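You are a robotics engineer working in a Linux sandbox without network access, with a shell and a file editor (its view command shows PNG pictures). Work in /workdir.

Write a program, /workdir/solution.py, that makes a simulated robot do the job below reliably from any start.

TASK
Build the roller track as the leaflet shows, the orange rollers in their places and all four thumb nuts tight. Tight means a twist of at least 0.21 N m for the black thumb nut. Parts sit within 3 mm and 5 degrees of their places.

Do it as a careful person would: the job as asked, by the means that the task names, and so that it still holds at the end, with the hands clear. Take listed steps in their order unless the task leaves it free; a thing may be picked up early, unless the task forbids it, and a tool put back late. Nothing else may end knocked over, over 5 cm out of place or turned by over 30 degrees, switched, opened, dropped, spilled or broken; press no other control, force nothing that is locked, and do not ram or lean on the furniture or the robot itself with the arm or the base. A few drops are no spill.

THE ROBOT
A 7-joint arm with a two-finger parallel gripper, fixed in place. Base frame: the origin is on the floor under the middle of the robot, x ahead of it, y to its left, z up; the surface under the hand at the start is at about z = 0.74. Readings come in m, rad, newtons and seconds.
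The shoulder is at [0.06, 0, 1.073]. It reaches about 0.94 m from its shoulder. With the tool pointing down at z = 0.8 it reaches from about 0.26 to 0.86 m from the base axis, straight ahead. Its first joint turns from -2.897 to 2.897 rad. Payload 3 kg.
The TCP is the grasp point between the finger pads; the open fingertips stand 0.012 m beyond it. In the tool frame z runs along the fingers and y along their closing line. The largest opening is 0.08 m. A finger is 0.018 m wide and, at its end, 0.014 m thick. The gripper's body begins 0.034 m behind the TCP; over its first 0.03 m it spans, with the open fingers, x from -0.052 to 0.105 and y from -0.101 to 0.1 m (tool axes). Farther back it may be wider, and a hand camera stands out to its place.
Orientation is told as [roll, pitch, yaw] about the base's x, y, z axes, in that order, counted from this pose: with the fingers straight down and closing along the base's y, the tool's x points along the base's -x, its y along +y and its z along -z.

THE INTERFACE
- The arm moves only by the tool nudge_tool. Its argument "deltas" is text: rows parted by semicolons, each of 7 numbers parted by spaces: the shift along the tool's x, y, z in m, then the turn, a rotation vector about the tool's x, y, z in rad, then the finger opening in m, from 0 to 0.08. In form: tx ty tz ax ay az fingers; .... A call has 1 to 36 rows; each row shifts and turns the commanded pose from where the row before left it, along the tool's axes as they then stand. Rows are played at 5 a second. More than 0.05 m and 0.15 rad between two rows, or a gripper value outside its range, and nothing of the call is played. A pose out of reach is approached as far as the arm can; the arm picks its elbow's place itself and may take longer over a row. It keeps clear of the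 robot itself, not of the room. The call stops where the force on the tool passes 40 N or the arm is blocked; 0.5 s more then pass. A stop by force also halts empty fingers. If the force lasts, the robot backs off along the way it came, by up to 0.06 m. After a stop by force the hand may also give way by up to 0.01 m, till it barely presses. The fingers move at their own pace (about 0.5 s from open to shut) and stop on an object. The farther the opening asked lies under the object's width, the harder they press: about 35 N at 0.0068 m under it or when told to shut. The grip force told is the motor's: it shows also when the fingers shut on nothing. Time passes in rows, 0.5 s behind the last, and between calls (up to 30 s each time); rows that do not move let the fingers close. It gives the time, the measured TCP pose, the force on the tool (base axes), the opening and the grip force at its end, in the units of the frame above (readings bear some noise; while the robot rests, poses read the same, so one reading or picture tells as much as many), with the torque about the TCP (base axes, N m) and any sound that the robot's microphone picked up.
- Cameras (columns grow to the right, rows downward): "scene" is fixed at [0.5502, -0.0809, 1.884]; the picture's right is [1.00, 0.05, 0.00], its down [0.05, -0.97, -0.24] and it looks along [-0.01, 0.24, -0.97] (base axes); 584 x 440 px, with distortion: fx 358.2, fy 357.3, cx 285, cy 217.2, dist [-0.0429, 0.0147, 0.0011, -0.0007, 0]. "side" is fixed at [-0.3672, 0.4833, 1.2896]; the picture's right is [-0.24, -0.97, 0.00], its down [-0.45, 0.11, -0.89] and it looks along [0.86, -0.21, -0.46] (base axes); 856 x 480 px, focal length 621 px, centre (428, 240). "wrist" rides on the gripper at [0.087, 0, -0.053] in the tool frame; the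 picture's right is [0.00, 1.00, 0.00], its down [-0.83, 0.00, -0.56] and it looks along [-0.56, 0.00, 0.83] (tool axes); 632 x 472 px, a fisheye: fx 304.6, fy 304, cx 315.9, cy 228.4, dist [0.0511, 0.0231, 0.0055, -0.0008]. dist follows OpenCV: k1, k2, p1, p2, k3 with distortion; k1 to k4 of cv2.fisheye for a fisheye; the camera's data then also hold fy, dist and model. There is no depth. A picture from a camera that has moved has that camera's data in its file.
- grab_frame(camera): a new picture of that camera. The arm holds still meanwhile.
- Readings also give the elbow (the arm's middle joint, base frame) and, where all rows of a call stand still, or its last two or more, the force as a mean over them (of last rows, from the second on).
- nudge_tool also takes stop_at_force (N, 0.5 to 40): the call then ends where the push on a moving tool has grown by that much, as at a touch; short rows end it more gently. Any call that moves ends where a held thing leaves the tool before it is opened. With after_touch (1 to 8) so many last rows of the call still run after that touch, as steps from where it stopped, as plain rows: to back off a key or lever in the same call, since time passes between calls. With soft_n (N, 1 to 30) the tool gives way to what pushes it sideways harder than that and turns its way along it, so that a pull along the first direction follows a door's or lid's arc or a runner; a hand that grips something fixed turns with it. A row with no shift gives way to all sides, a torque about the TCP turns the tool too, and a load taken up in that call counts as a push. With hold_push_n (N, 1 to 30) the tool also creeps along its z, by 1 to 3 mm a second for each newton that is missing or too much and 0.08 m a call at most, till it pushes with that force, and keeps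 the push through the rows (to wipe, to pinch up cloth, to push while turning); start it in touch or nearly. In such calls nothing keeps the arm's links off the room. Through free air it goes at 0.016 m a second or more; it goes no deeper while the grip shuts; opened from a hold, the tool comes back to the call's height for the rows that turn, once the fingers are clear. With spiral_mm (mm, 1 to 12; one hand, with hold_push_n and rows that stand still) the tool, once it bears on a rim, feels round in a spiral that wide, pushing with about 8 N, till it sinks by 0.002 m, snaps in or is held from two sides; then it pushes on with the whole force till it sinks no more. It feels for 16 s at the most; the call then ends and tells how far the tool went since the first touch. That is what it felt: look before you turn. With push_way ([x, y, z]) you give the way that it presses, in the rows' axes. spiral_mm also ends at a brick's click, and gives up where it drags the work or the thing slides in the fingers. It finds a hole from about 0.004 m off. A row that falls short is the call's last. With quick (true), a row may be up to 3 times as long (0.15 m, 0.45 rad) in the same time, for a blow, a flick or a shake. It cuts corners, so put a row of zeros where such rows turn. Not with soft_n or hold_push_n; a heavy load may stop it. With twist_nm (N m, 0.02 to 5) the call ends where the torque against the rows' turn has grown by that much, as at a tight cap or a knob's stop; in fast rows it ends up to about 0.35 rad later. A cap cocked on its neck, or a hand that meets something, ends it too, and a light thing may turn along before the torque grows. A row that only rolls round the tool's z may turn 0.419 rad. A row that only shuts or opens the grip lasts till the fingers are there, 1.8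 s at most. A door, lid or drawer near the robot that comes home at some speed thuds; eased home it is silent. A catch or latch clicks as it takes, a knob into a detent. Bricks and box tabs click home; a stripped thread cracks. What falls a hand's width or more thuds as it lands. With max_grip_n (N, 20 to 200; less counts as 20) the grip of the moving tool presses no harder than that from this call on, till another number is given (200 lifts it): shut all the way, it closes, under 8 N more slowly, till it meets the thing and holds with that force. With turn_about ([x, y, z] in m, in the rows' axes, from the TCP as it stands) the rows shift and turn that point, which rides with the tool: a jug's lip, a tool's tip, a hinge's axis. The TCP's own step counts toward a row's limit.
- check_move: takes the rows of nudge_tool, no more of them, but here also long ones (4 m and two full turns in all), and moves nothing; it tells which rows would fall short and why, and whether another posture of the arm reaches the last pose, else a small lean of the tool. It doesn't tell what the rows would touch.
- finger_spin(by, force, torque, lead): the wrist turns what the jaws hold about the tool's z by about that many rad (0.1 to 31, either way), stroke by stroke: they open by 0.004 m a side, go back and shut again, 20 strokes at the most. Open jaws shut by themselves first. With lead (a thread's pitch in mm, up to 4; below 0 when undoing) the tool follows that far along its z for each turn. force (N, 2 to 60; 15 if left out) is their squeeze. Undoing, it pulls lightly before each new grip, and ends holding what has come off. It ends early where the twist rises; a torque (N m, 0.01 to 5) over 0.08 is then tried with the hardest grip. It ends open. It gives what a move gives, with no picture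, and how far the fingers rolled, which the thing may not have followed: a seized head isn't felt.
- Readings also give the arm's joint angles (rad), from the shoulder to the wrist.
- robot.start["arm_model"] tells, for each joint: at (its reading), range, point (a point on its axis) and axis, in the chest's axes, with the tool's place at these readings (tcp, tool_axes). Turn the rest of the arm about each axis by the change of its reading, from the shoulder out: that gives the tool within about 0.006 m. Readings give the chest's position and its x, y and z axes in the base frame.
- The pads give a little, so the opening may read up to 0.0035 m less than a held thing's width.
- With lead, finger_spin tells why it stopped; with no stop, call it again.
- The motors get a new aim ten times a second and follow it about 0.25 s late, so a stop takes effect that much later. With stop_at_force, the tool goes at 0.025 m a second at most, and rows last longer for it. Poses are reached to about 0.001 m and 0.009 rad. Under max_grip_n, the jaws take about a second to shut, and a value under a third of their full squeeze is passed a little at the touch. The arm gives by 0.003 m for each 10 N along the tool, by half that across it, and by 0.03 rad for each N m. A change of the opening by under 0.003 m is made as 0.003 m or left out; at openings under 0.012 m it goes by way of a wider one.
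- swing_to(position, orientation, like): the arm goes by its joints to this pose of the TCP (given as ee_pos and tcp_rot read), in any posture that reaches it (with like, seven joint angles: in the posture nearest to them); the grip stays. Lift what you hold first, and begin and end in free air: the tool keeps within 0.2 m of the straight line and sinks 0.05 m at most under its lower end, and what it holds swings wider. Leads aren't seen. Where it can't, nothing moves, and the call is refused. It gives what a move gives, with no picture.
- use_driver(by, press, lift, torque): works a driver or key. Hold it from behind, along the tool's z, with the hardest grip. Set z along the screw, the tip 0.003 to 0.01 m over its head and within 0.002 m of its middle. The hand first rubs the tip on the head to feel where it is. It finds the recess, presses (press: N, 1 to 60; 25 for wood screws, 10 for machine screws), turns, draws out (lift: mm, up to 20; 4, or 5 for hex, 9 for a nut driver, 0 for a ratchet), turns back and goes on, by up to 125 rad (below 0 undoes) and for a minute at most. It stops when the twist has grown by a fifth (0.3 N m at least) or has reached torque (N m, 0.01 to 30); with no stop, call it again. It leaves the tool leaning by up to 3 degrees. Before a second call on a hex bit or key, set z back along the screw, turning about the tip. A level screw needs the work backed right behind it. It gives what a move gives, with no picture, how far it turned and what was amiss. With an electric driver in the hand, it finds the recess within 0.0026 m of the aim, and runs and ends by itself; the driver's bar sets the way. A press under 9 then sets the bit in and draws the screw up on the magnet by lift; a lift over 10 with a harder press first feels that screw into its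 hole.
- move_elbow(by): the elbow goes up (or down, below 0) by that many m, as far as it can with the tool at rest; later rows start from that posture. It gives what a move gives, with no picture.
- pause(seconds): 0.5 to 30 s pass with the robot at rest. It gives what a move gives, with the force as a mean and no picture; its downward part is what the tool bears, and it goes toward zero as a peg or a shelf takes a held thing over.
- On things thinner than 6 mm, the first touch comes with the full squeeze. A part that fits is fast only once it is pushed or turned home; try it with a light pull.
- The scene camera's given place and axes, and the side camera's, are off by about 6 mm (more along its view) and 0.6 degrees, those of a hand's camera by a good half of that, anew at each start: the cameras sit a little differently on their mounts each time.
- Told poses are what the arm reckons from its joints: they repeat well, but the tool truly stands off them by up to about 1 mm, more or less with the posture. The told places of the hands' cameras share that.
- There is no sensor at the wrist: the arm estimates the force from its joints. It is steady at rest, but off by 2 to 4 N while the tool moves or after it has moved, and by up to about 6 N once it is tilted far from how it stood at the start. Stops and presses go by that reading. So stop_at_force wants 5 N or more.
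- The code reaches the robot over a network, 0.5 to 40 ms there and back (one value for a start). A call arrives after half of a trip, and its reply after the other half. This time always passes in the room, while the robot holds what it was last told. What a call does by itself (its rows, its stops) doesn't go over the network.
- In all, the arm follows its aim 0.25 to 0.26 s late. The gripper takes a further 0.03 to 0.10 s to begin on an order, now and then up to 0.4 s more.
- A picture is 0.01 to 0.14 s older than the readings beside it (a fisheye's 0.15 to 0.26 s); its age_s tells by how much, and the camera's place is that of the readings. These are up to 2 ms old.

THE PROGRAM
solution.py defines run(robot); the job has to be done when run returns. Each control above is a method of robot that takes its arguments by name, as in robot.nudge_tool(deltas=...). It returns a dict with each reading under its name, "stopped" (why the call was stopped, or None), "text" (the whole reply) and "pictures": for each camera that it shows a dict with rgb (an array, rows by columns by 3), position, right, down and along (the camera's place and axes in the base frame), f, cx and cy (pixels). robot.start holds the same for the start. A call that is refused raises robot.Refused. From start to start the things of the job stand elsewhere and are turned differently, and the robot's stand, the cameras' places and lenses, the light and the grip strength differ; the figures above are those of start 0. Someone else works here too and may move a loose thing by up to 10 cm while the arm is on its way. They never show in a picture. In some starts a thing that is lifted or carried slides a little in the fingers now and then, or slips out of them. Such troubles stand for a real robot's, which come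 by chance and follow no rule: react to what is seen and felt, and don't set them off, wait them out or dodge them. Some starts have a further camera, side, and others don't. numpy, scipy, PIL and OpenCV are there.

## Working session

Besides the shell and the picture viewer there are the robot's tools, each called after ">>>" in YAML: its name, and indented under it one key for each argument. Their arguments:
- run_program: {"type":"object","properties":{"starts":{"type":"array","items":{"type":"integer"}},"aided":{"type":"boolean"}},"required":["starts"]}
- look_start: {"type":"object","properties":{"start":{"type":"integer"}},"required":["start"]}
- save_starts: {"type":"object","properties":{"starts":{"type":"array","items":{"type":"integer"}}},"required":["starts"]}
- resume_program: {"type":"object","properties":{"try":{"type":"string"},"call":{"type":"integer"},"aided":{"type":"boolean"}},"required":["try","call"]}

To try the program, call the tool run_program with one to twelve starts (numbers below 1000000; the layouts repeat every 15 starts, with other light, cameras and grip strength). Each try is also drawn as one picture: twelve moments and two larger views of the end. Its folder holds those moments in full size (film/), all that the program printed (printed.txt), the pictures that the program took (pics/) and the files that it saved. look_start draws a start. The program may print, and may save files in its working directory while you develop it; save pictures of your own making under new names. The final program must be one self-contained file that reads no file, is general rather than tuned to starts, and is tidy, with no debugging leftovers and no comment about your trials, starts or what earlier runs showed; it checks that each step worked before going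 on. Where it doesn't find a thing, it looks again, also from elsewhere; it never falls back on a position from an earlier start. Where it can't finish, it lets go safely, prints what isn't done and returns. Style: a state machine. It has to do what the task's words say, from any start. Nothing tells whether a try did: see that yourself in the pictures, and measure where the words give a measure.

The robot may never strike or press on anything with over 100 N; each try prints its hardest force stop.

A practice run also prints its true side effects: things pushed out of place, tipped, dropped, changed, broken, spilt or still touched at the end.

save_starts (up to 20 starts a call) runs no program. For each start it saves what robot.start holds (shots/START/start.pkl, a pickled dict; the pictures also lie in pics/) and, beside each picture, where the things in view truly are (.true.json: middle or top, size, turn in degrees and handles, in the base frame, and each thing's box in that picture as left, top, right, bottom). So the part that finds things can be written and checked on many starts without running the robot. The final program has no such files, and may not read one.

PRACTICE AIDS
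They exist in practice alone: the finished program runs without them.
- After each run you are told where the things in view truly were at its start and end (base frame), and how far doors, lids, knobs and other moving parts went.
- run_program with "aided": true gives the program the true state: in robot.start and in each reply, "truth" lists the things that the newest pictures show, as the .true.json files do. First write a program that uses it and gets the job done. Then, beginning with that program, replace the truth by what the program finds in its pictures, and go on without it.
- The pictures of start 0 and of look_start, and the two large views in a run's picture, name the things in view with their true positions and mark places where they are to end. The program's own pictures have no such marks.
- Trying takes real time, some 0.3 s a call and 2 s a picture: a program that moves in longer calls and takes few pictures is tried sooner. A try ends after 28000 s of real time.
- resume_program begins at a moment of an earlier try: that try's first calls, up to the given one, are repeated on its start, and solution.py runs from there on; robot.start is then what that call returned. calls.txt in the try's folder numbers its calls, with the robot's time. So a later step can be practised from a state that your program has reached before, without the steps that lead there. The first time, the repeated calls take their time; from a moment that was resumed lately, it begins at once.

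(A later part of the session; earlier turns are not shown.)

```bash
cd /workdir && wc -l src/*.py && cat src/f_kinds.py && cat src/h_plan.py && cat mk.sh && ls ex && cat ex/u1.py
```

```text
  204 src/a_geometry.py
  296 src/b_view.py
   76 src/c_shapes.py
  100 src/c_tparts.py
  114 src/d_arm.py
   86 src/e_map.py
  177 src/f_kinds.py
  129 src/g_survey.py
  276 src/h_plan.py
  138 src/i_measure.py
  345 src/j_builder.py
 1941 total

# ------------------------------------------------------------------ kinds of parts, and the leaflet's plan

# Shades: the ranges of red tint, blue tint and brightness, each against the table top.
GREY_SHADE = (-0.30, -0.06), (0.00, 0.32), (1.4, 9.0)
WHITE_SHADE = (-0.30, -0.05), (-0.02, 0.32), (1.8, 9.0)
BLACK_SHADE = (-0.30, -0.10), (0.08, 0.35), (0.2, 0.85)
ORANGE_SHADE = (0.28, 0.62), (-0.90, -0.20), (1.0, 4.0)
YELLOW_SHADE = (-0.06, 0.15), (-2.50, -0.50), (1.2, 6.0)
RED_SHADE = (0.62, 1.50), (-0.60, 0.10), (0.2, 1.5)
WOOD_SHADE = (-0.02, 0.15), (-0.35, -0.12), (1.4, 3.5)
PAPER_SHADE = (-0.25, -0.08), (-0.25, 0.20), (2.0, 9.0)
TABLE_SHADE = (-0.06, 0.15), (-0.15, 0.08), (0.35, 1.7)


def bar_patches(length, width):
    """A bar, with other colours along its sides and past its ends."""
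    return [(0, 0, length, width, 1), *[(0, s * (width / 2 + 0.008), length, 0.006, -0.35) for s in (-1, 1)],
            *[(s * (length / 2 + 0.012), 0, 0.018, width, -0.1) for s in (-1, 1)]]


def spot_patches(size):
    return [(0, 0, size, size, 1.25), (0, 0, 2.4 * size, 2.4 * size, -1.0)]


def turns(axis, degrees):
    return np.array([pose(axes=turn(axis * angle * DEG)) for angle in degrees])


def combined(firsts, seconds):
    return (firsts[:, None] @ seconds).reshape(-1, 4, 4)


@dataclass
class Shape:
    outline: object
    half: tuple          # half its extent
    skin: np.ndarray
    twins: np.ndarray    # the turns that leave it as it is
    patches: list        # how it looks on a map
    support: float       # how high over the table its tray, rack or board holds its underside
    postures: tuple = (np.eye(4),)   # the ways in which it may lie
    spins: tuple = (0.0,)            # turns about its z at which its outline differs


@dataclass
class Grip:
    """How a part is held and put in."""
    width: float         # as the jaws read it
    opening: float       # of the fingers before and after
    level: float         # the height over the part's middle that the fingers aim at
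    back: float          # how far the TCP stays behind that
    give: float          # how much higher it may be taken, if something is in the way
    tilts: tuple         # of the hand, in degrees
    offsets: tuple       # from the part's middle toward the camera
    mark: float          # the place along the part from which the camera can tell how it lies in the hand
    entry: float         # how far over its seat it begins to go in
    drop: float          # from how far over its seat it may be left to slide home
    leans: tuple = (0,)  # by how many degrees it may lean sideways as it goes in
    aside: float = 0.0   # how far beside its seat it is held for a look, since it hides the seat from right above


@dataclass(eq=False)
class Kind:
    name: str
    shade: tuple
    shape: Shape
    grip: Grip = None
    tolerance: float = 0.003   # how far from its seat it may be seen to lie

    @property
    def small(self):
        return self.shape.half[0] < 0.02


def plate_shape(outline, half, support):
    return Shape(outline, half, Box(np.eye(4), np.array(half)).skin(), turns(Z, (0, 180)),
                 bar_patches(2 * half[0], 2 * half[1] - 0.002), support)


ALL_ROUND = turns(Z, range(0, 360, 15))
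PLATE_TILTS = (-45, -36, -28, -20, -10, 0, 8, 15, 25)
ROLLER_SKIN = np.concatenate([cylinder_skin(X, 0.014, 0.089), cylinder_skin(X, 0.004, 0.103)])
NUT_SKIN = np.concatenate([cylinder_skin(Z, 0.0149, 0.0053) + Z * 0.0037, cylinder_skin(Z, 0.007, 0.009)])
ROLLER_SHAPE = Shape(roller_outline, (0.103, 0.014, 0.014), ROLLER_SKIN,
                     combined(turns(Z, (0, 180)), turns(X, range(-35, 36, 5))), bar_patches(0.17, 0.024), support=0.012)
ROLLER_GRIP = Grip(width=0.0271, opening=0.032, level=0.0, back=0.003, give=0.003, tilts=(-32, -20, -10, 0, 8, 15),
                   offsets=(0, 0.012, 0.025, 0.04, 0.06, 0.075), mark=0.088, entry=0.010, drop=0.003)

GREY_ROLLER = Kind("grey roller", GREY_SHADE, ROLLER_SHAPE, ROLLER_GRIP)
ORANGE_ROLLER = Kind("orange roller", ORANGE_SHADE, ROLLER_SHAPE, ROLLER_GRIP)
END_STOP = Kind("end stop", RED_SHADE, plate_shape(stop_outline, (0.114, 0.004, 0.0375), support=0.006),
                Grip(width=0.0079, opening=0.024, level=0.025, back=0.0, give=0.004, tilts=PLATE_TILTS,
                     offsets=(0, 0.015, 0.03, 0.045, 0.06, 0.075, 0.088, 0.098), mark=0.116, entry=0.028, drop=0.015),
                tolerance=0.002)
KEEPER = Kind("keeper", GREY_SHADE, plate_shape(keeper_outline, (0.145, 0.011, 0.003), support=0.014),
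              Grip(width=0.0215, opening=0.032, level=0.0, back=0.003, give=0.008, tilts=PLATE_TILTS,
                   offsets=(0, 0.022, 0.033, 0.044), mark=0.117, entry=0.054, drop=0.042,
                   leans=(0, -4, 4, -7, 7, -10, 10, -12, 12), aside=0.035))
RAIL = Kind("rail", YELLOW_SHADE, plate_shape(rail_outline, (0.145, 0.011, 0.006), support=0.014),
            Grip(width=0.0215, opening=0.034, level=0.0, back=0.001, give=0.010, tilts=PLATE_TILTS,
                 offsets=(0, 0.015, 0.03, 0.045, 0.06, 0.085), mark=0.117, entry=0.026, drop=0.014,
                 leans=(0, -3, 3, -6, 6, -8, 8), aside=0.035))
SPACER = Kind("spacer", WHITE_SHADE,
              Shape(spacer_outline, (0.009, 0.009, 0.011), cylinder_skin(Z, 0.009, 0.011),
                    combined(turns(X, (0, 180)), ALL_ROUND), spot_patches(0.017), support=0.008,
                    postures=(np.eye(4), *combined(turns(Z, range(0, 180, 23)), turns(Y, [90])))),
              Grip(width=0.017, opening=0.030, level=0.0, back=0.005, give=0.009,
                   tilts=(-60, -50, -20, -15, -8, 0, 10, 20, 30, 70), offsets=(0,), mark=0.0, entry=0.048, drop=0.036))
NUT = Kind("thumb nut", BLACK_SHADE,
           Shape(nut_outline, (0.014, 0.014, 0.009), NUT_SKIN, ALL_ROUND, spot_patches(0.024), support=0.008,
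                 postures=(np.eye(4), *combined(turns(Z, range(0, 360, 30)), turns(Y, [38]))),
                 spins=(0.0, -15 * DEG, 15 * DEG)),
           Grip(width=0.028, opening=0.040, level=0.0035, back=0.003, give=0.006,
                tilts=(-40, -30, -20, -15, -8, 0, 10, 20, 30, 40), offsets=(0,), mark=0.0, entry=0.0067, drop=0.001))
BOARD = Kind("peg board", WOOD_SHADE, plate_shape(board_outline, (0.182, 0.022, 0.004), support=0.0))

# The board's pegs, and the rack's strips under a keeper or a rail.
PEGS = np.concatenate([cylinder_skin(Z, 0.0035, 0.0045) + [x, 0, 0.0085] for x in 0.048 * np.arange(-3.5, 4)])
STRIPS = np.concatenate([Box.spanning((x - 0.011, x + 0.011), (-0.06, 0.06), (-0.001, 0)).skin()
                         for x in (-0.07, 0.07)])
SHELVES = [pose([-0.031, y, 0.011]) for y in (-0.03, 0.03)]   # where keepers can wait, on top of the rollers

THREAD_PITCH = 0.00125
THREAD_LENGTH = 0.0073   # a nut slips onto its stud as far as this over where it is tight


@dataclass(eq=False)
class Part:
    kind: Kind
    pose: np.ndarray
    is_seat: bool = False    # it stands for the place where such a part is to go

    def at(self, carrier):
        return Part(self.kind, carrier @ self.pose, self.is_seat)

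    @property
    def box(self):
        return Box(self.pose, np.array(self.kind.shape.half))

    @property
    def solid(self):
        """The box that hides what lies behind the part."""
        return Box(self.pose, self.box.half - (0.014 * X if self.kind.shape is ROLLER_SHAPE else 0))

    @property
    def skin(self):
        return apply(self.pose, self.kind.shape.skin)

    @property
    def ends(self):
        """The points at which it goes into its seat."""
        return apply(self.pose, np.outer([0] if self.kind.small else [-0.1, 0.1], X))

    def covers(self, other):
        """Whether the two are of one kind and in one place, as seen from above."""
        return self.kind is other.kind and gap(self.pose[:3, 3], other.pose[:3, 3]) < 0.012

    def distance(self, other):
        """How far its ends lie from those of another part, at the most."""
        return min(np.linalg.norm(self.ends - ends, axis=1).max() for ends in (other.ends, other.ends[::-1]))


def leaflet_steps():
    """The leaflet's steps in their order, each as the seats that it fills, in the frame's axes."""
    def on_bars(kind, height):
        return [Part(kind, pose([-0.009, y, height]), True) for y in (-0.103, 0.103)]

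    def on_studs(kind, height):
        return [Part(kind, pose(stud + Z * height), True) for stud in STUDS]

    # The orange rollers are the fifth and the seventh, counted toward the end stop.
    rollers = [Part(ORANGE_ROLLER if k in (4, 6) else GREY_ROLLER, flat_pose([x, 0, -0.006], np.pi / 2), True)
               for k, x in enumerate(NOTCHES)]
    return [rollers, [Part(END_STOP, flat_pose([SLOT, 0, 0.0095], np.pi / 2), True)], on_bars(KEEPER, 0.003),
            on_studs(SPACER, 0.017), on_bars(RAIL, 0.034), on_studs(NUT, 0.049 + THREAD_LENGTH)]



# ------------------------------------------------------------------ choosing how to take and to put each part

# Margins round the fingers, from tight to roomy, each with what it costs to have no more than that.
MARGINS = ((-0.003, 14.0), (0.0, 6.0), (0.002, 2.0), (0.005, 0.0))
WRIST_RANGE = (-1.85, 3.45)
LEAST_REACH = 0.006
TRAVEL_FLOOR = TABLE + 0.125


@cache
def hand_skin(opening, margin):
    """Points on the hand, in the tool's axes, with a margin round it."""
    fingers = [Box.spanning((-0.009 - margin, 0.009 + margin), (0, 0.014), (-0.034, FINGERTIP)).skin(0.003)]
    fingers[0][:, 1] += opening / 2 + margin + np.interp(fingers[0][:, 2], (-0.023, -0.006), (0.012, 0))
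    fingers.append(fingers[0] * [1, -1, 1])
    body = [box.grown(margin + 0.003).skin(0.008 if box.half[2] < 0.03 else 0.03) for box in HAND_BODY + HAND_FITTINGS]
    return np.concatenate(fingers + body).astype(np.float32)


class Relief:
    """The height of whatever stands on the table, millimetre by millimetre, round a place."""
    SIZE = 600

    def __init__(self, middle, points):
        self.corner = (middle[:2] - self.SIZE / 2000).astype(np.float32)
        self.heights = np.full((self.SIZE, self.SIZE), TABLE, np.float32)
        cells = np.rint((points[:, :2] - self.corner) * 1000).astype(int)
        inside = ((cells > 0) & (cells < self.SIZE - 1)).all(1)
        np.maximum.at(self.heights, tuple(cells[inside].T), points[inside, 2].astype(np.float32))
        self.heights = cv2.morphologyEx(self.heights, cv2.MORPH_CLOSE, np.ones((3, 3)))

    def overlap(self, tools, skin):
        """How far each of the tool's poses would have to rise for these points of the hand to be clear."""
        depths = []
        for tool in tools.astype(np.float32):
            x, y, z = tool[:3, :3] @ skin.T + tool[:3, 3:]
            cells = [np.clip((values - start) * 1000 + 0.5, 0, self.SIZE - 1).astype(int)
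                     for values, start in zip((x, y), self.corner)]
            depths.append((self.heights[tuple(cells)] - z).max())
        return np.maximum(np.array(depths) + 0.0015, 0)


def awkwardness(tools):
    """A cost for each pose of the tool, infinite where the arm can't take it."""
    slant = np.arccos(np.clip(-tools[..., 2, 2], -1, 1))
    reach, twist = reach_left(tools), wrist_turn(tools)
    cramp = 0.27 - np.linalg.norm(wrist_of(tools)[..., :2], axis=-1)
    possible = (reach > LEAST_REACH) & (cramp < 0.06) & (slant < 72 * DEG)
    possible &= (twist > WRIST_RANGE[0]) & (twist < WRIST_RANGE[1])
    cost = (slant / (20 * DEG)) ** 2 + (np.maximum(0.025 - reach, 0) / 0.008) ** 2 + (np.maximum(cramp, 0) / 0.025) ** 2
    return np.where(possible, cost + (tools[..., 2, 1] / 0.1) ** 2 + 0.1 * (twist - 0.4) ** 2, np.inf)


def rate(tools, relief, opening, give):
    """The cost of each pose of the tool among the things round it, and how far it is best raised, by give at most."""
    base = awkwardness(tools)
    costs, rises, needed = np.full(len(tools), np.inf), np.zeros(len(tools)), np.where(np.isfinite(base), 0, np.inf)
    for margin, penalty in MARGINS:
        open_ = needed <= give
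        needed[open_] = np.maximum(needed[open_], relief.overlap(tools[open_], hand_skin(opening, margin)))
        total = np.where(needed <= give, base + penalty + 4 * needed / give, np.inf)
        costs, rises = np.minimum(total, costs), np.where(total < costs, needed, rises)
    return costs, rises


@cache
def holds_of(kind):
    """The poses of the tool in a part's own axes in which it can be held, and a cost for each."""
    grip, holds, costs = kind.grip, [], []
    for tilt, offset in product(grip.tilts, grip.offsets):
        axes = hand_axes(0, tilt * DEG)
        hold = pose([-offset, 0, grip.level] - grip.back * axes[:, 2], axes)
        if min(box.at(hold).distance(kind.shape.skin).min() for box in HAND_BODY + HAND_FITTINGS) > 0.005:
            _, down, along = apply(inverse(hold @ CAMERA_IN_HAND), [-grip.mark, 0, kind.shape.half[2]])
            holds.append(hold)
            costs.append((offset / 0.04) ** 2 + 8 * (np.arctan2(-down, along) > 37 * DEG))
    return np.array(holds), np.array(costs)


@dataclass
class Plan:
    """One part's way into its seat."""
    part: Part
    seat: Part           # in the frame's axes
    twin: np.ndarray     # the turn of the part that the hold is counted from
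    goal: np.ndarray     # the twin of the seat that it is put into, in the frame's axes
    hold: np.ndarray     # the tool's pose in the part's axes
    short: float         # how far over its seat it is let go

    @property
    def kind(self):
        return self.part.kind

    @property
    def lying(self):
        return self.part.pose @ self.twin

    @property
    def grasp(self):
        return self.lying @ self.hold


@dataclass
class Stroke:
    """How the hand turns a nut: its tilt, and its yaws at the start and at the end."""
    nut: Part            # where it is once tight
    tilt: float
    first: float
    last: float

    def tool(self, yaw, left):
        """The tool's pose while the nut has this angle left to go."""
        axes = hand_axes(yaw, self.tilt)
        height = 0.005 + max(left, 0) * THREAD_PITCH / (2 * np.pi)
        return pose(self.nut.pose[:3, 3] + Z * height - 0.003 * axes[:, 2], axes)

    def path(self, last, step, left):
        return [self.tool(yaw, left) for yaw in np.linspace(self.first, last, int((self.first - last) / step) + 2)[1:]]


class Bench:
    """What is known of the things on the table."""

    def __init__(self, frame):
        self.frame = frame
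        self.steps = leaflet_steps()
        self.filled = []
        self.loose = []
        self.boards = []
        self.leaflet = None
        self.wood = np.zeros((0, 3))
        self.shunned = []    # poses of the tool that have failed

    def empty_seats(self):
        return [seat for step in self.steps for seat in step if seat not in self.filled]

    def free_seats(self):
        """The seats that the step at hand has yet to fill."""
        left = ([seat for seat in step if seat not in self.filled] for step in self.steps)
        return next((seats for seats in left if seats), [])

    def missing(self, kind):
        """How many parts of a kind are neither in their seats nor known to lie about."""
        return sum(seat.kind is kind for seat in self.empty_seats()) - sum(part.kind is kind for part in self.loose)

    def add(self, part):
        """Takes note of a part, which may lie in a free seat."""
        for seat in self.free_seats():
            if seat.kind is part.kind and part.distance(seat.at(self.frame)) < part.kind.tolerance:
                return self.filled.append(seat)
        return self.loose.append(part)

    def carries(self, part):
        """Whether the part lies on the frame."""
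        return (abs(apply(inverse(self.frame), part.pose[:3, 3]) - 0.04 * Z) < (FRAME_END, BAR_OUTER, 0.055)).all()

    def fitted(self):
        """The parts that are in their seats."""
        return [Part(seat.kind, self.frame @ raised(seat.pose, -THREAD_LENGTH * (seat.kind is NUT)))
                for seat in self.filled]

    def frame_boxes(self):
        return [box.at(self.frame) for box in BARS + STUD_BOXES + CROSS_BARS]

    def solids(self, besides=None):
        """The boxes that may hide a part from the camera."""
        parts = [part for part in self.fitted() + self.loose if not (besides and part.covers(besides))]
        return [bar.at(self.frame) for bar in BARS] + [part.solid for part in parts]

    def fixed_points(self):
        points = [box.skin() for box in self.frame_boxes()] + [part.skin for part in self.fitted() + self.boards]
        points += [apply(board.pose, PEGS) for board in self.boards]
        if self.leaflet:
            skin = self.leaflet.skin(0.002)
            points.append(skin[apply(inverse(self.leaflet.pose), skin)[:, 1] < -0.1])
        return np.concatenate(points)

    def relief(self, fixed, thing):
        """The relief round a part or a seat, without the part itself."""
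        place = thing.pose[:3, 3]
        # For a small part beside the tray or the rack, all their wood counts as high as their rims.
        beside = thing.kind.small and np.linalg.norm(self.wood[:, :2] - place[:2], axis=1).min(initial=1) > 0.006
        wood = self.wood + Z * (0.033 if beside else 0.006)
        points = [fixed, wood, *[part.skin for part in self.loose if not part.covers(thing)]]
        if thing.kind in (KEEPER, RAIL) and not self.carries(thing):
            points.append(apply(thing.pose, STRIPS - Z * thing.kind.shape.half[2]))
        return Relief(place, np.concatenate(points))

    def best_twins(self, fixed, thing, holds):
        """For each hold of a part or in a seat: the least cost, the twin that has it, and the tool's rise."""
        grip = thing.kind.grip
        give, leans = (grip.drop, grip.leans) if thing.is_seat else (grip.give, (0,))
        twins = combined(turns(X, leans), thing.kind.shape.twins)
        tools = thing.pose @ combined(twins, holds)
        costs, rises = rate(tools, self.relief(fixed, thing), grip.opening, give)
        costs += np.repeat(np.abs(leans), len(costs) // len(leans))
        for failed in self.shunned:
            off = tools - failed
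            costs += 15 * (np.linalg.norm(off, axis=(1, 2)) < 0.3) * (np.linalg.norm(off[:, :, 3], axis=1) < 0.015)
        costs, rises = costs.reshape(len(twins), -1), rises.reshape(len(twins), -1)
        return costs.min(0), twins[costs.argmin(0)], rises[costs.argmin(0), np.arange(len(holds))]

    def best_plan(self, parts, seats):
        """Shares the parts out among the seats, and gives the easiest move, or None. Parts on the frame go first."""
        fixed = self.fixed_points()
        takes = [self.best_twins(fixed, part, holds_of(part.kind)[0]) for part in parts]
        puts = [self.best_twins(fixed, seat.at(self.frame), holds_of(seat.kind)[0]) for seat in seats]
        costs, picks = np.full((len(parts), len(seats)), 1000.0), {}
        for (i, part), (k, seat) in product(enumerate(parts), enumerate(seats)):
            blocked = any(other.covers(seat.at(self.frame)) for other in parts if other is not part)
            if part.kind is seat.kind and not blocked:
                totals = takes[i][0] + puts[k][0] + holds_of(part.kind)[1]
                costs[i, k], picks[i, k] = min(totals.min(), 1000), totals.argmin()
        pairs = [pair for pair in zip(*linear_sum_assignment(costs)) if costs[pair] < 1000]
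        if not pairs:
            return None
        i, k = min(pairs, key=lambda pair: (not self.carries(parts[pair[0]]), costs[pair]))
        part, seat, (_, twins, rises), (_, goals, shorts), h = parts[i], seats[k], takes[i], puts[k], picks[i, k]
        lying, rise = part.pose @ twins[h], rises[h] if seat.is_seat else max(rises[h], shorts[h])
        hold = shifted(holds_of(part.kind)[0][h], rise * lying[2, :3])
        return Plan(part, seat, twins[h], seat.pose @ goals[h], hold, max(shorts[h] - rise, 0))

    def choose(self):
        """The next move. A keeper that the end stop would put out of the hand's reach is first laid on the rollers."""
        seats = self.free_seats()
        if seats[0].kind is END_STOP:
            later = np.concatenate([self.fixed_points(), seats[0].at(self.frame).skin])
            shut_in = [part for part in self.loose if part.kind is KEEPER and not self.carries(part)
                       and (self.best_twins(later, part, holds_of(KEEPER)[0])[0] + holds_of(KEEPER)[1]).min() > 6]
            shelves = [Part(KEEPER, shelf) for shelf in SHELVES
                       if all(gap((self.frame @ shelf)[:3, 3], part.pose[:3, 3]) > 0.045 for part in self.loose)]
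            plan = shut_in and self.best_plan(shut_in, shelves)
            if plan:
                return plan
        return self.best_plan([part for part in self.loose if any(seat.kind is part.kind for seat in seats)], seats)

    def stroke(self, seat):
        """The longest stroke that a nut has room for, or None."""
        nut = Part(NUT, self.frame @ raised(seat.pose, -THREAD_LENGTH))
        relief, strokes = self.relief(self.fixed_points(), nut), []
        yaws = bearing(pose(nut.pose[:3, 3])) + np.arange(*WRIST_RANGE, 0.1)
        for tilt in np.array([0, -10, 10, -18, 18, -25, 25]) * DEG:
            tools = np.array([Stroke(nut, tilt, yaw, yaw).tool(yaw, 0) for yaw in yaws])
            free = np.isfinite(awkwardness(tools)) & (relief.overlap(tools, hand_skin(NUT.grip.opening, 0.002)) < 0.001)
            for low, end in np.flatnonzero(np.diff(np.r_[0, free, 0])).reshape(-1, 2):
                spare = max(end - 1 - low - 32, 0) // 2
                strokes.append(Stroke(nut, tilt, yaws[end - 1 - spare], yaws[low + spare]))
        best = max(strokes, key=lambda stroke: (stroke.first - stroke.last) * (1 - abs(stroke.tilt)), default=None)
        return best if best and best.first - best.last > 0.4 else None

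    def route(self, start, goal, skin):
        """Waypoints that carry these points of the tool over everything on the table and past the leaflet."""
        def nearer(tool, by):
            return shifted(tool, -by * heading(bearing(tool)))

        ends = aloft(start, skin), aloft(goal, skin)
        for pull in (0, 0.04, 0.08, 0.12, 0.16):
            spare = [np.clip(np.linalg.norm(wrist_of(end)[:2]) - 0.4, 0, pull) for end in ends]
            way = [nearer(end, by) for end, by in zip(ends, spare)]
            passed = steps_to(*way)[:-1]
            room = min([self.leaflet.distance(apply(tool, skin)).min() for tool in passed if self.leaflet], default=1)
            if room > 0.02 and all(reach_left(tool) > 0.003 for tool in passed):
                break
        return [ends[0], *way, ends[1], goal]


def aloft(tool, skin):
    """The tool's pose, raised till these points of it are over everything that lies on the table."""
    return raised(tool, max(TRAVEL_FLOOR - apply(tool, skin)[:, 2].min(), 0))


def way_out(tool):
    """The steepest way up that keeps the open fingers off the thing between them."""
    return unit(Z - tool[2, 1] * tool[:3, 1])
#!/bin/bash
# development build: program + dev wrapper (+ extras)
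cat src/[a-y]_*.py devrun.py "$@" > solution.py
common.py
e2.py
e3.py
e4.py
e5.py
e6.py
e7.py
s1.py
u1.py
_D['until'] = lambda s: s.surveys > 5 or s.moves > 36
```

```bash
cd /workdir && cat src/j_builder.py
```

```text
# ------------------------------------------------------------------ the state machine

class State(Enum):
    FIND_FRAME = auto()
    SURVEY = auto()
    CHOOSE = auto()
    INSPECT = auto()
    GRASP = auto()
    CARRY = auto()
    ALIGN = auto()
    INSERT = auto()
    RELEASE = auto()
    CHECK = auto()
    REACH_NUT = auto()
    TURN_NUT = auto()
    CHECK_NUT = auto()
    PUT_BACK = auto()
    FINISH = auto()


MOST_SURVEYS, MOST_MOVES = 12, 70
TOUCH = 7.0          # N
TIGHT = 0.3          # N m
STALLS = 4           # strokes in a row that a nut has to stop
THREAD_TURN = 2 * np.pi * THREAD_LENGTH / THREAD_PITCH
NUDGES = 0.0012 * np.array([0 * X, Y, -Y, -X, X, X + Y, -X - Y, X - Y, Y - X])   # of a part's aim, try by try


class Builder:
    """Each state is a method that does its step, checks it, and returns the next state."""

    def __init__(self, robot):
        self.robot = robot
        self.arm = Arm(robot)
        self.bench = Bench(np.eye(4))
        self.table = None     # the colour of the table top
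        self.plan = None
        self.held = None      # the part between the fingers, in the tool's axes
        self.target = None    # the pose that this part is to take
        self.nudge = None     # how far it is aimed off that, in its own axes
        self.nuts = []        # the seats of the nuts that have been turned; the last is the one at hand
        self.tight = []       # those of them that are tight
        self.stroke = None
        self.turn_left = 0.0  # the angle that the nut at hand should have yet to go
        self.surveys = self.moves = self.tries = self.stalls = 0

    def run(self):
        state = State.FIND_FRAME
        try:
            while state is not State.FINISH:
                state = getattr(self, state.name.lower())()
        except self.robot.Refused as refusal:
            print("The robot refused a call:", refusal)
        self.finish()

    # ---- helpers

    def skin(self):
        """Points on the hand and on what it holds, in the tool's axes."""
        hand = hand_skin(self.arm.width // 0.01 * 0.01 + 0.01, 0.0)
        return np.concatenate([hand, self.held.skin[::11]]) if self.held else hand

    def travel(self, goal, **options):
        """Goes to a pose, over all that lies between. If the arm winds itself up on the way, it gets a second try."""
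        arm = self.arm
        if apart(arm.aim, goal) < 0.02:
            return arm.settle(goal, **options)
        arrived = arm.settle(*self.bench.route(arm.aim, goal, self.skin()), **options)
        if not arrived and arm.wound():
            self.unwind()
            arrived = arm.settle(*self.bench.route(arm.aim, goal, self.skin()), **options)
        return arrived

    def unwind(self):
        """Rises as high as the shoulder, and puts the arm straight there."""
        arm, yaw = self.arm, bearing(self.arm.aim)
        home = pose(SHOULDER + 0.4 * heading(yaw), hand_axes(yaw))
        arm.settle(*self.bench.route(arm.aim, home, self.skin()))
        if arm.tool[2, 3] < SHOULDER[2] - 0.05:
            arm.settle(raised(arm.aim, SHOULDER[2] - arm.aim[2, 3]))
        if arm.tool[2, 3] > SHOULDER[2] - 0.1:
            arm.unwind(home)

    def holding(self):
        return abs(self.arm.width - self.held.kind.grip.width) < 0.004

    def stalled(self):
        """Whether the nut at hand has withstood the twist. Before it is due to, it has to do so twice as often."""
        return self.stalls >= (STALLS if self.turn_left < 0 else 2 * STALLS)

    def withdraw(self):
        """Opens the fingers and draws them off the part."""
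        arm, self.held = self.arm, None
        arm.move(opening=self.plan.kind.grip.opening, rest=1)
        arm.move(shifted(arm.aim, 0.02 * way_out(arm.aim)), shift=0.01)
        arm.settle(shifted(arm.aim, 0.045 * way_out(arm.aim)))

    def step_aside(self):
        """Moves up and a little way sideways."""
        sides = [shifted(self.arm.aim, side * 0.06 * self.arm.aim[:3, 1]) for side in (-1, 1)]
        return self.travel(aloft(max(sides, key=reach_left), self.skin()))

    def find_seated(self, seat):
        """The part that lies in or near a seat, or None. Two pictures from a little way apart tell its height."""
        first = self.arm.look()
        self.step_aside()
        return fit_seated([view.behind(self.bench.solids(seat)) for view in (first, self.arm.look())], seat)

    def shun(self, tool):
        self.bench.shunned.append(tool)

    def lost(self):
        self.held = None
        self.arm.move(opening=self.plan.kind.grip.opening, rest=1)
        return State.SURVEY

    # ---- states

    def find_frame(self):
        """Looks round till the frame shows. Once it has been surveyed, its last place is worth another survey."""
        arm, first = self.arm, self.surveys == 0
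        frame = find_frame(View(self.robot.start["pictures"]["wrist"], arm.mount, arm.width)) if first else None
        for yaw in np.array([0, 40, -40, 80, -80, 20, -20, 60, -60]) * DEG:
            if frame is None:
                self.travel(viewpoint(SHOULDER + 0.3 * heading(yaw) + 0.07 * Z, yaw), opening=WIDE)
                frame = find_frame(arm.look())
        if frame is not None:
            # One picture hardly tells the frame's ends apart, so it is taken to lie the same way round as before.
            ways = frame @ turns(Z, (0, 180))
            self.bench.frame = level_frame(max(ways, key=lambda way: way[:3, 0] @ self.bench.frame[:3, 0]))
        return State.FINISH if frame is None and first else State.SURVEY

    def survey(self):
        arm, bench = self.arm, self.bench
        if self.surveys == MOST_SURVEYS:
            return State.FINISH
        views = []
        for spot in survey_poses(bench.frame, arm.tool, self.surveys):
            self.travel(spot)
            if arm.opening != WIDE:
                arm.move(opening=WIDE, rest=2)
            views.append(arm.look())
        self.surveys += 1
        mount = arm.mount
        if self.table is None:
            mount = calibrate(views, seek_frame(views, bench.frame, [])[0])
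            views = [view.moved(view.told @ mount) for view in views]
        frame, quality = seek_frame(views, bench.frame, bench.filled)
        if quality < 0.6:
            return State.FIND_FRAME
        arm.mount, bench.frame = mount, frame
        if self.table is None:
            self.table = table_colour(views, frame)
        take_stock(bench, Survey(views, frame[:3, 3], self.table))
        return State.CHOOSE

    def choose(self):
        bench, self.tries, self.nudge = self.bench, 0, NUDGES[0]
        unturned = [seat for seat in bench.filled if seat.kind is NUT and seat not in self.nuts]
        self.moves += 1
        if not unturned and (not bench.free_seats() or self.moves > MOST_MOVES):
            return State.FINISH
        if self.arm.wound():
            self.unwind()
        if unturned:
            self.nuts.append(unturned[0])
            self.turn_left = THREAD_TURN
            return State.REACH_NUT
        self.plan = bench.choose()
        return State.INSPECT if self.plan else State.SURVEY

    def inspect(self):
        """Measures the part from right over it or, where the hand's shadow hides it, from beside."""
        plan, others = self.plan, self.bench.solids(self.plan.part)
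        above = shifted(plan.grasp, (0.075 if plan.kind.small else 0.06) * way_out(plan.grasp))
        if not self.travel(above, opening=plan.kind.grip.opening):
            self.shun(plan.grasp)
            return State.CHOOSE
        part = fit_lying([self.arm.look().behind(others)], plan.part)
        if part is None and self.step_aside():
            part = fit_lying([self.arm.look().behind(others)], plan.part)
            self.travel(above)
        if part is None:
            return State.SURVEY
        moved = part.distance(plan.part)
        plan.part.pose = part.pose
        return State.GRASP if moved < 0.006 else State.CHOOSE

    def grasp(self):
        arm, plan = self.arm, self.plan
        near = shifted(plan.grasp, 0.03 * way_out(plan.grasp))
        if arm.settle(near):
            arm.move(plan.grasp, stop_at_force=TOUCH + 1)
        if np.linalg.norm(arm.tool[:3, 3] - plan.grasp[:3, 3]) < 0.003:
            arm.move(opening=0.0, rest=1)
            self.held = Part(plan.kind, inverse(plan.hold))
            self.held.pose[[0, 2], 3] = (inverse(arm.tool) @ plan.lying)[[0, 2], 3]
            if self.holding():
                self.held = fit_held(arm.look(), self.held, False) or self.held
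                self.bench.loose.remove(plan.part)
                return State.CARRY
        self.shun(plan.grasp)
        self.withdraw()
        return State.CHOOSE

    def carry(self):
        """Lifts the part, and brings it high over its seat."""
        arm, plan = self.arm, self.plan
        self.target = self.bench.frame @ plan.goal
        arm.move(raised(arm.aim, 0.02), shift=0.01)
        across = self.target[:3, 1]
        aside = plan.kind.grip.aside * across * np.sign(across @ (SHOULDER - self.target[:3, 3]))
        arrived = self.holding() and self.travel(aloft(shifted(self.target @ plan.hold, aside), self.skin()))
        if not self.holding():
            return self.lost()
        return State.ALIGN if arrived else State.PUT_BACK

    def measure(self, with_frame):
        """Measures the held part, and the frame in the same picture. Tells for each whether all is well."""
        bench, view = self.bench, self.arm.look()
        held, frame = fit_held(view, self.held, True), bench.frame
        self.held = held or self.held
        if with_frame:
            in_front = [part.solid for part in [self.held.at(view.tool), *bench.loose]]
            frame = fit_frame([view.behind(in_front)], frame, bench.filled)
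        if frame is not None:
            bench.frame, self.target = frame, frame @ self.plan.goal
        return held is not None, frame is not None

    def over_target(self, height):
        """The tool's pose that has the held part this high over its target."""
        return raised(self.target, height) @ pose(self.nudge) @ inverse(self.held.pose)

    def align(self):
        """Brings the part right over its seat, first from on high, then from close by."""
        grip = self.plan.kind.grip
        seen = all(self.measure(True)) or (self.holding() and self.step_aside() and all(self.measure(True)))
        if seen and self.holding() and self.travel(self.over_target(grip.entry + 0.006)):
            _, in_place = self.measure(not grip.aside)
            if in_place and self.holding() and self.travel(self.over_target(grip.entry + 0.006)):
                return State.INSERT
        return State.PUT_BACK if self.holding() else self.lost()

    def insert(self):
        """Lowers the part into its seat. If it comes down on a rim, it is lifted for another try."""
        arm, plan, grip = self.arm, self.plan, self.plan.kind.grip
        rest = plan.short + 0.0005
        entered = self.over_target(max(grip.entry - 0.010, rest))
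        arm.move(entered, shift=0.002, stop_at_force=2 * TOUCH)
        arm.move(rest=2)
        if plan.kind.small and arm.tool[2, 3] > entered[2, 3] + 0.0025:
            arm.feel_in()
        self.measure(False)
        if not self.holding():
            return self.lost()
        heights = self.held.at(arm.tool).ends[:, 2] - self.target[2, 3]
        if heights.max() < grip.entry - 0.004:
            if abs(heights.mean() - rest) > 0.001 and grip.entry > 0.015:
                arm.move(raised(arm.aim, rest - heights.mean()), shift=0.004, stop_at_force=TOUCH)
            return State.RELEASE
        self.tries += 1
        if self.tries == len(NUDGES):
            arm.settle(raised(arm.aim, 0.02), shift=0.01)
            return State.PUT_BACK
        if plan.kind.shape is ROLLER_SHAPE and np.ptp(heights) > 0.003:
            # The axle's higher end has come down beyond its notch.
            self.nudge = self.nudge + 0.0009 * X * np.sign(heights[0] - heights[1])
        else:
            self.nudge = NUDGES[self.tries]
        return State.CARRY

    def release(self):
        self.withdraw()
        return State.CHECK

    def check(self):
        seat = self.plan.seat.at(self.bench.frame)
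        part = self.find_seated(seat)
        if part is None:
            self.bench.loose.append(Part(seat.kind, seat.pose))
            return State.SURVEY
        self.bench.add(part)
        return State.CHOOSE

    def reach_nut(self):
        """Sets the open fingers round the nut at hand."""
        self.stroke, self.stalls = self.bench.stroke(self.nuts[-1]), 0
        if self.stroke is None:
            return State.CHOOSE
        tool = self.stroke.tool(self.stroke.first, self.turn_left)
        arrived = self.travel(shifted(tool, 0.035 * way_out(tool)), opening=NUT.grip.opening)
        if arrived and self.arm.move(tool, stop_at_force=TOUCH + 1):
            return State.TURN_NUT
        self.withdraw()
        return State.CHECK_NUT

    def turn_nut(self):
        """One stroke. The twist reading is rough, so a stop has to be borne out by more, in short and slow strokes."""
        arm, stroke = self.arm, self.stroke
        arm.move(opening=0.0, rest=1)
        last, step = (max(stroke.first - 0.7, stroke.last), 0.04) if self.stalls else (stroke.last, 0.14)
        through = arm.play(stroke.path(last, step, self.turn_left), twist_nm=TIGHT)
        self.stalls = 0 if through else self.stalls + 1
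        self.turn_left -= stroke.first - facing(arm.aim)
        arm.move(opening=NUT.grip.opening, rest=1)
        if not self.stalled() and self.turn_left > -0.4 * THREAD_TURN:
            if arm.settle(stroke.tool(stroke.first, self.turn_left), angle=0.4, quick=True):
                return State.TURN_NUT
        self.withdraw()
        return State.CHECK_NUT

    def check_nut(self):
        """A nut is tight if it has withstood the twist and is seen to be down on the rail."""
        nut = self.find_seated(self.stroke.nut)
        if nut:
            height = nut.pose[2, 3] - self.stroke.nut.pose[2, 3]
            if height < 0.0006 and self.stalled():
                self.tight.append(self.nuts[-1])
                return State.CHOOSE
            self.turn_left = max(self.turn_left, THREAD_TURN * np.clip(height / THREAD_LENGTH, 0, 1))
        self.tries += 1
        return State.REACH_NUT if self.tries < 4 else State.CHOOSE

    def put_back(self):
        """Lays the part down where it was taken from."""
        tool = self.plan.lying @ inverse(self.held.pose)
        self.shun(self.target @ self.plan.hold)
        if self.travel(raised(tool, 0.04)):
            self.arm.move(tool, shift=0.004, stop_at_force=TOUCH)
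        self.withdraw()
        return State.SURVEY

    def finish(self):
        if self.held:
            self.put_back()
        self.arm.settle(raised(aloft(self.arm.aim, self.skin()), 0.08))
        undone = [f"{seat.kind.name} not in place" for seat in self.bench.empty_seats()]
        undone += ["thumb nut not tight" for seat in self.bench.filled if seat.kind is NUT and seat not in self.tight]
        print("Not done: " + ", ".join(undone) if undone else "The track is built, and its four thumb nuts are tight.")


def run(robot):
    Builder(robot).run()
```

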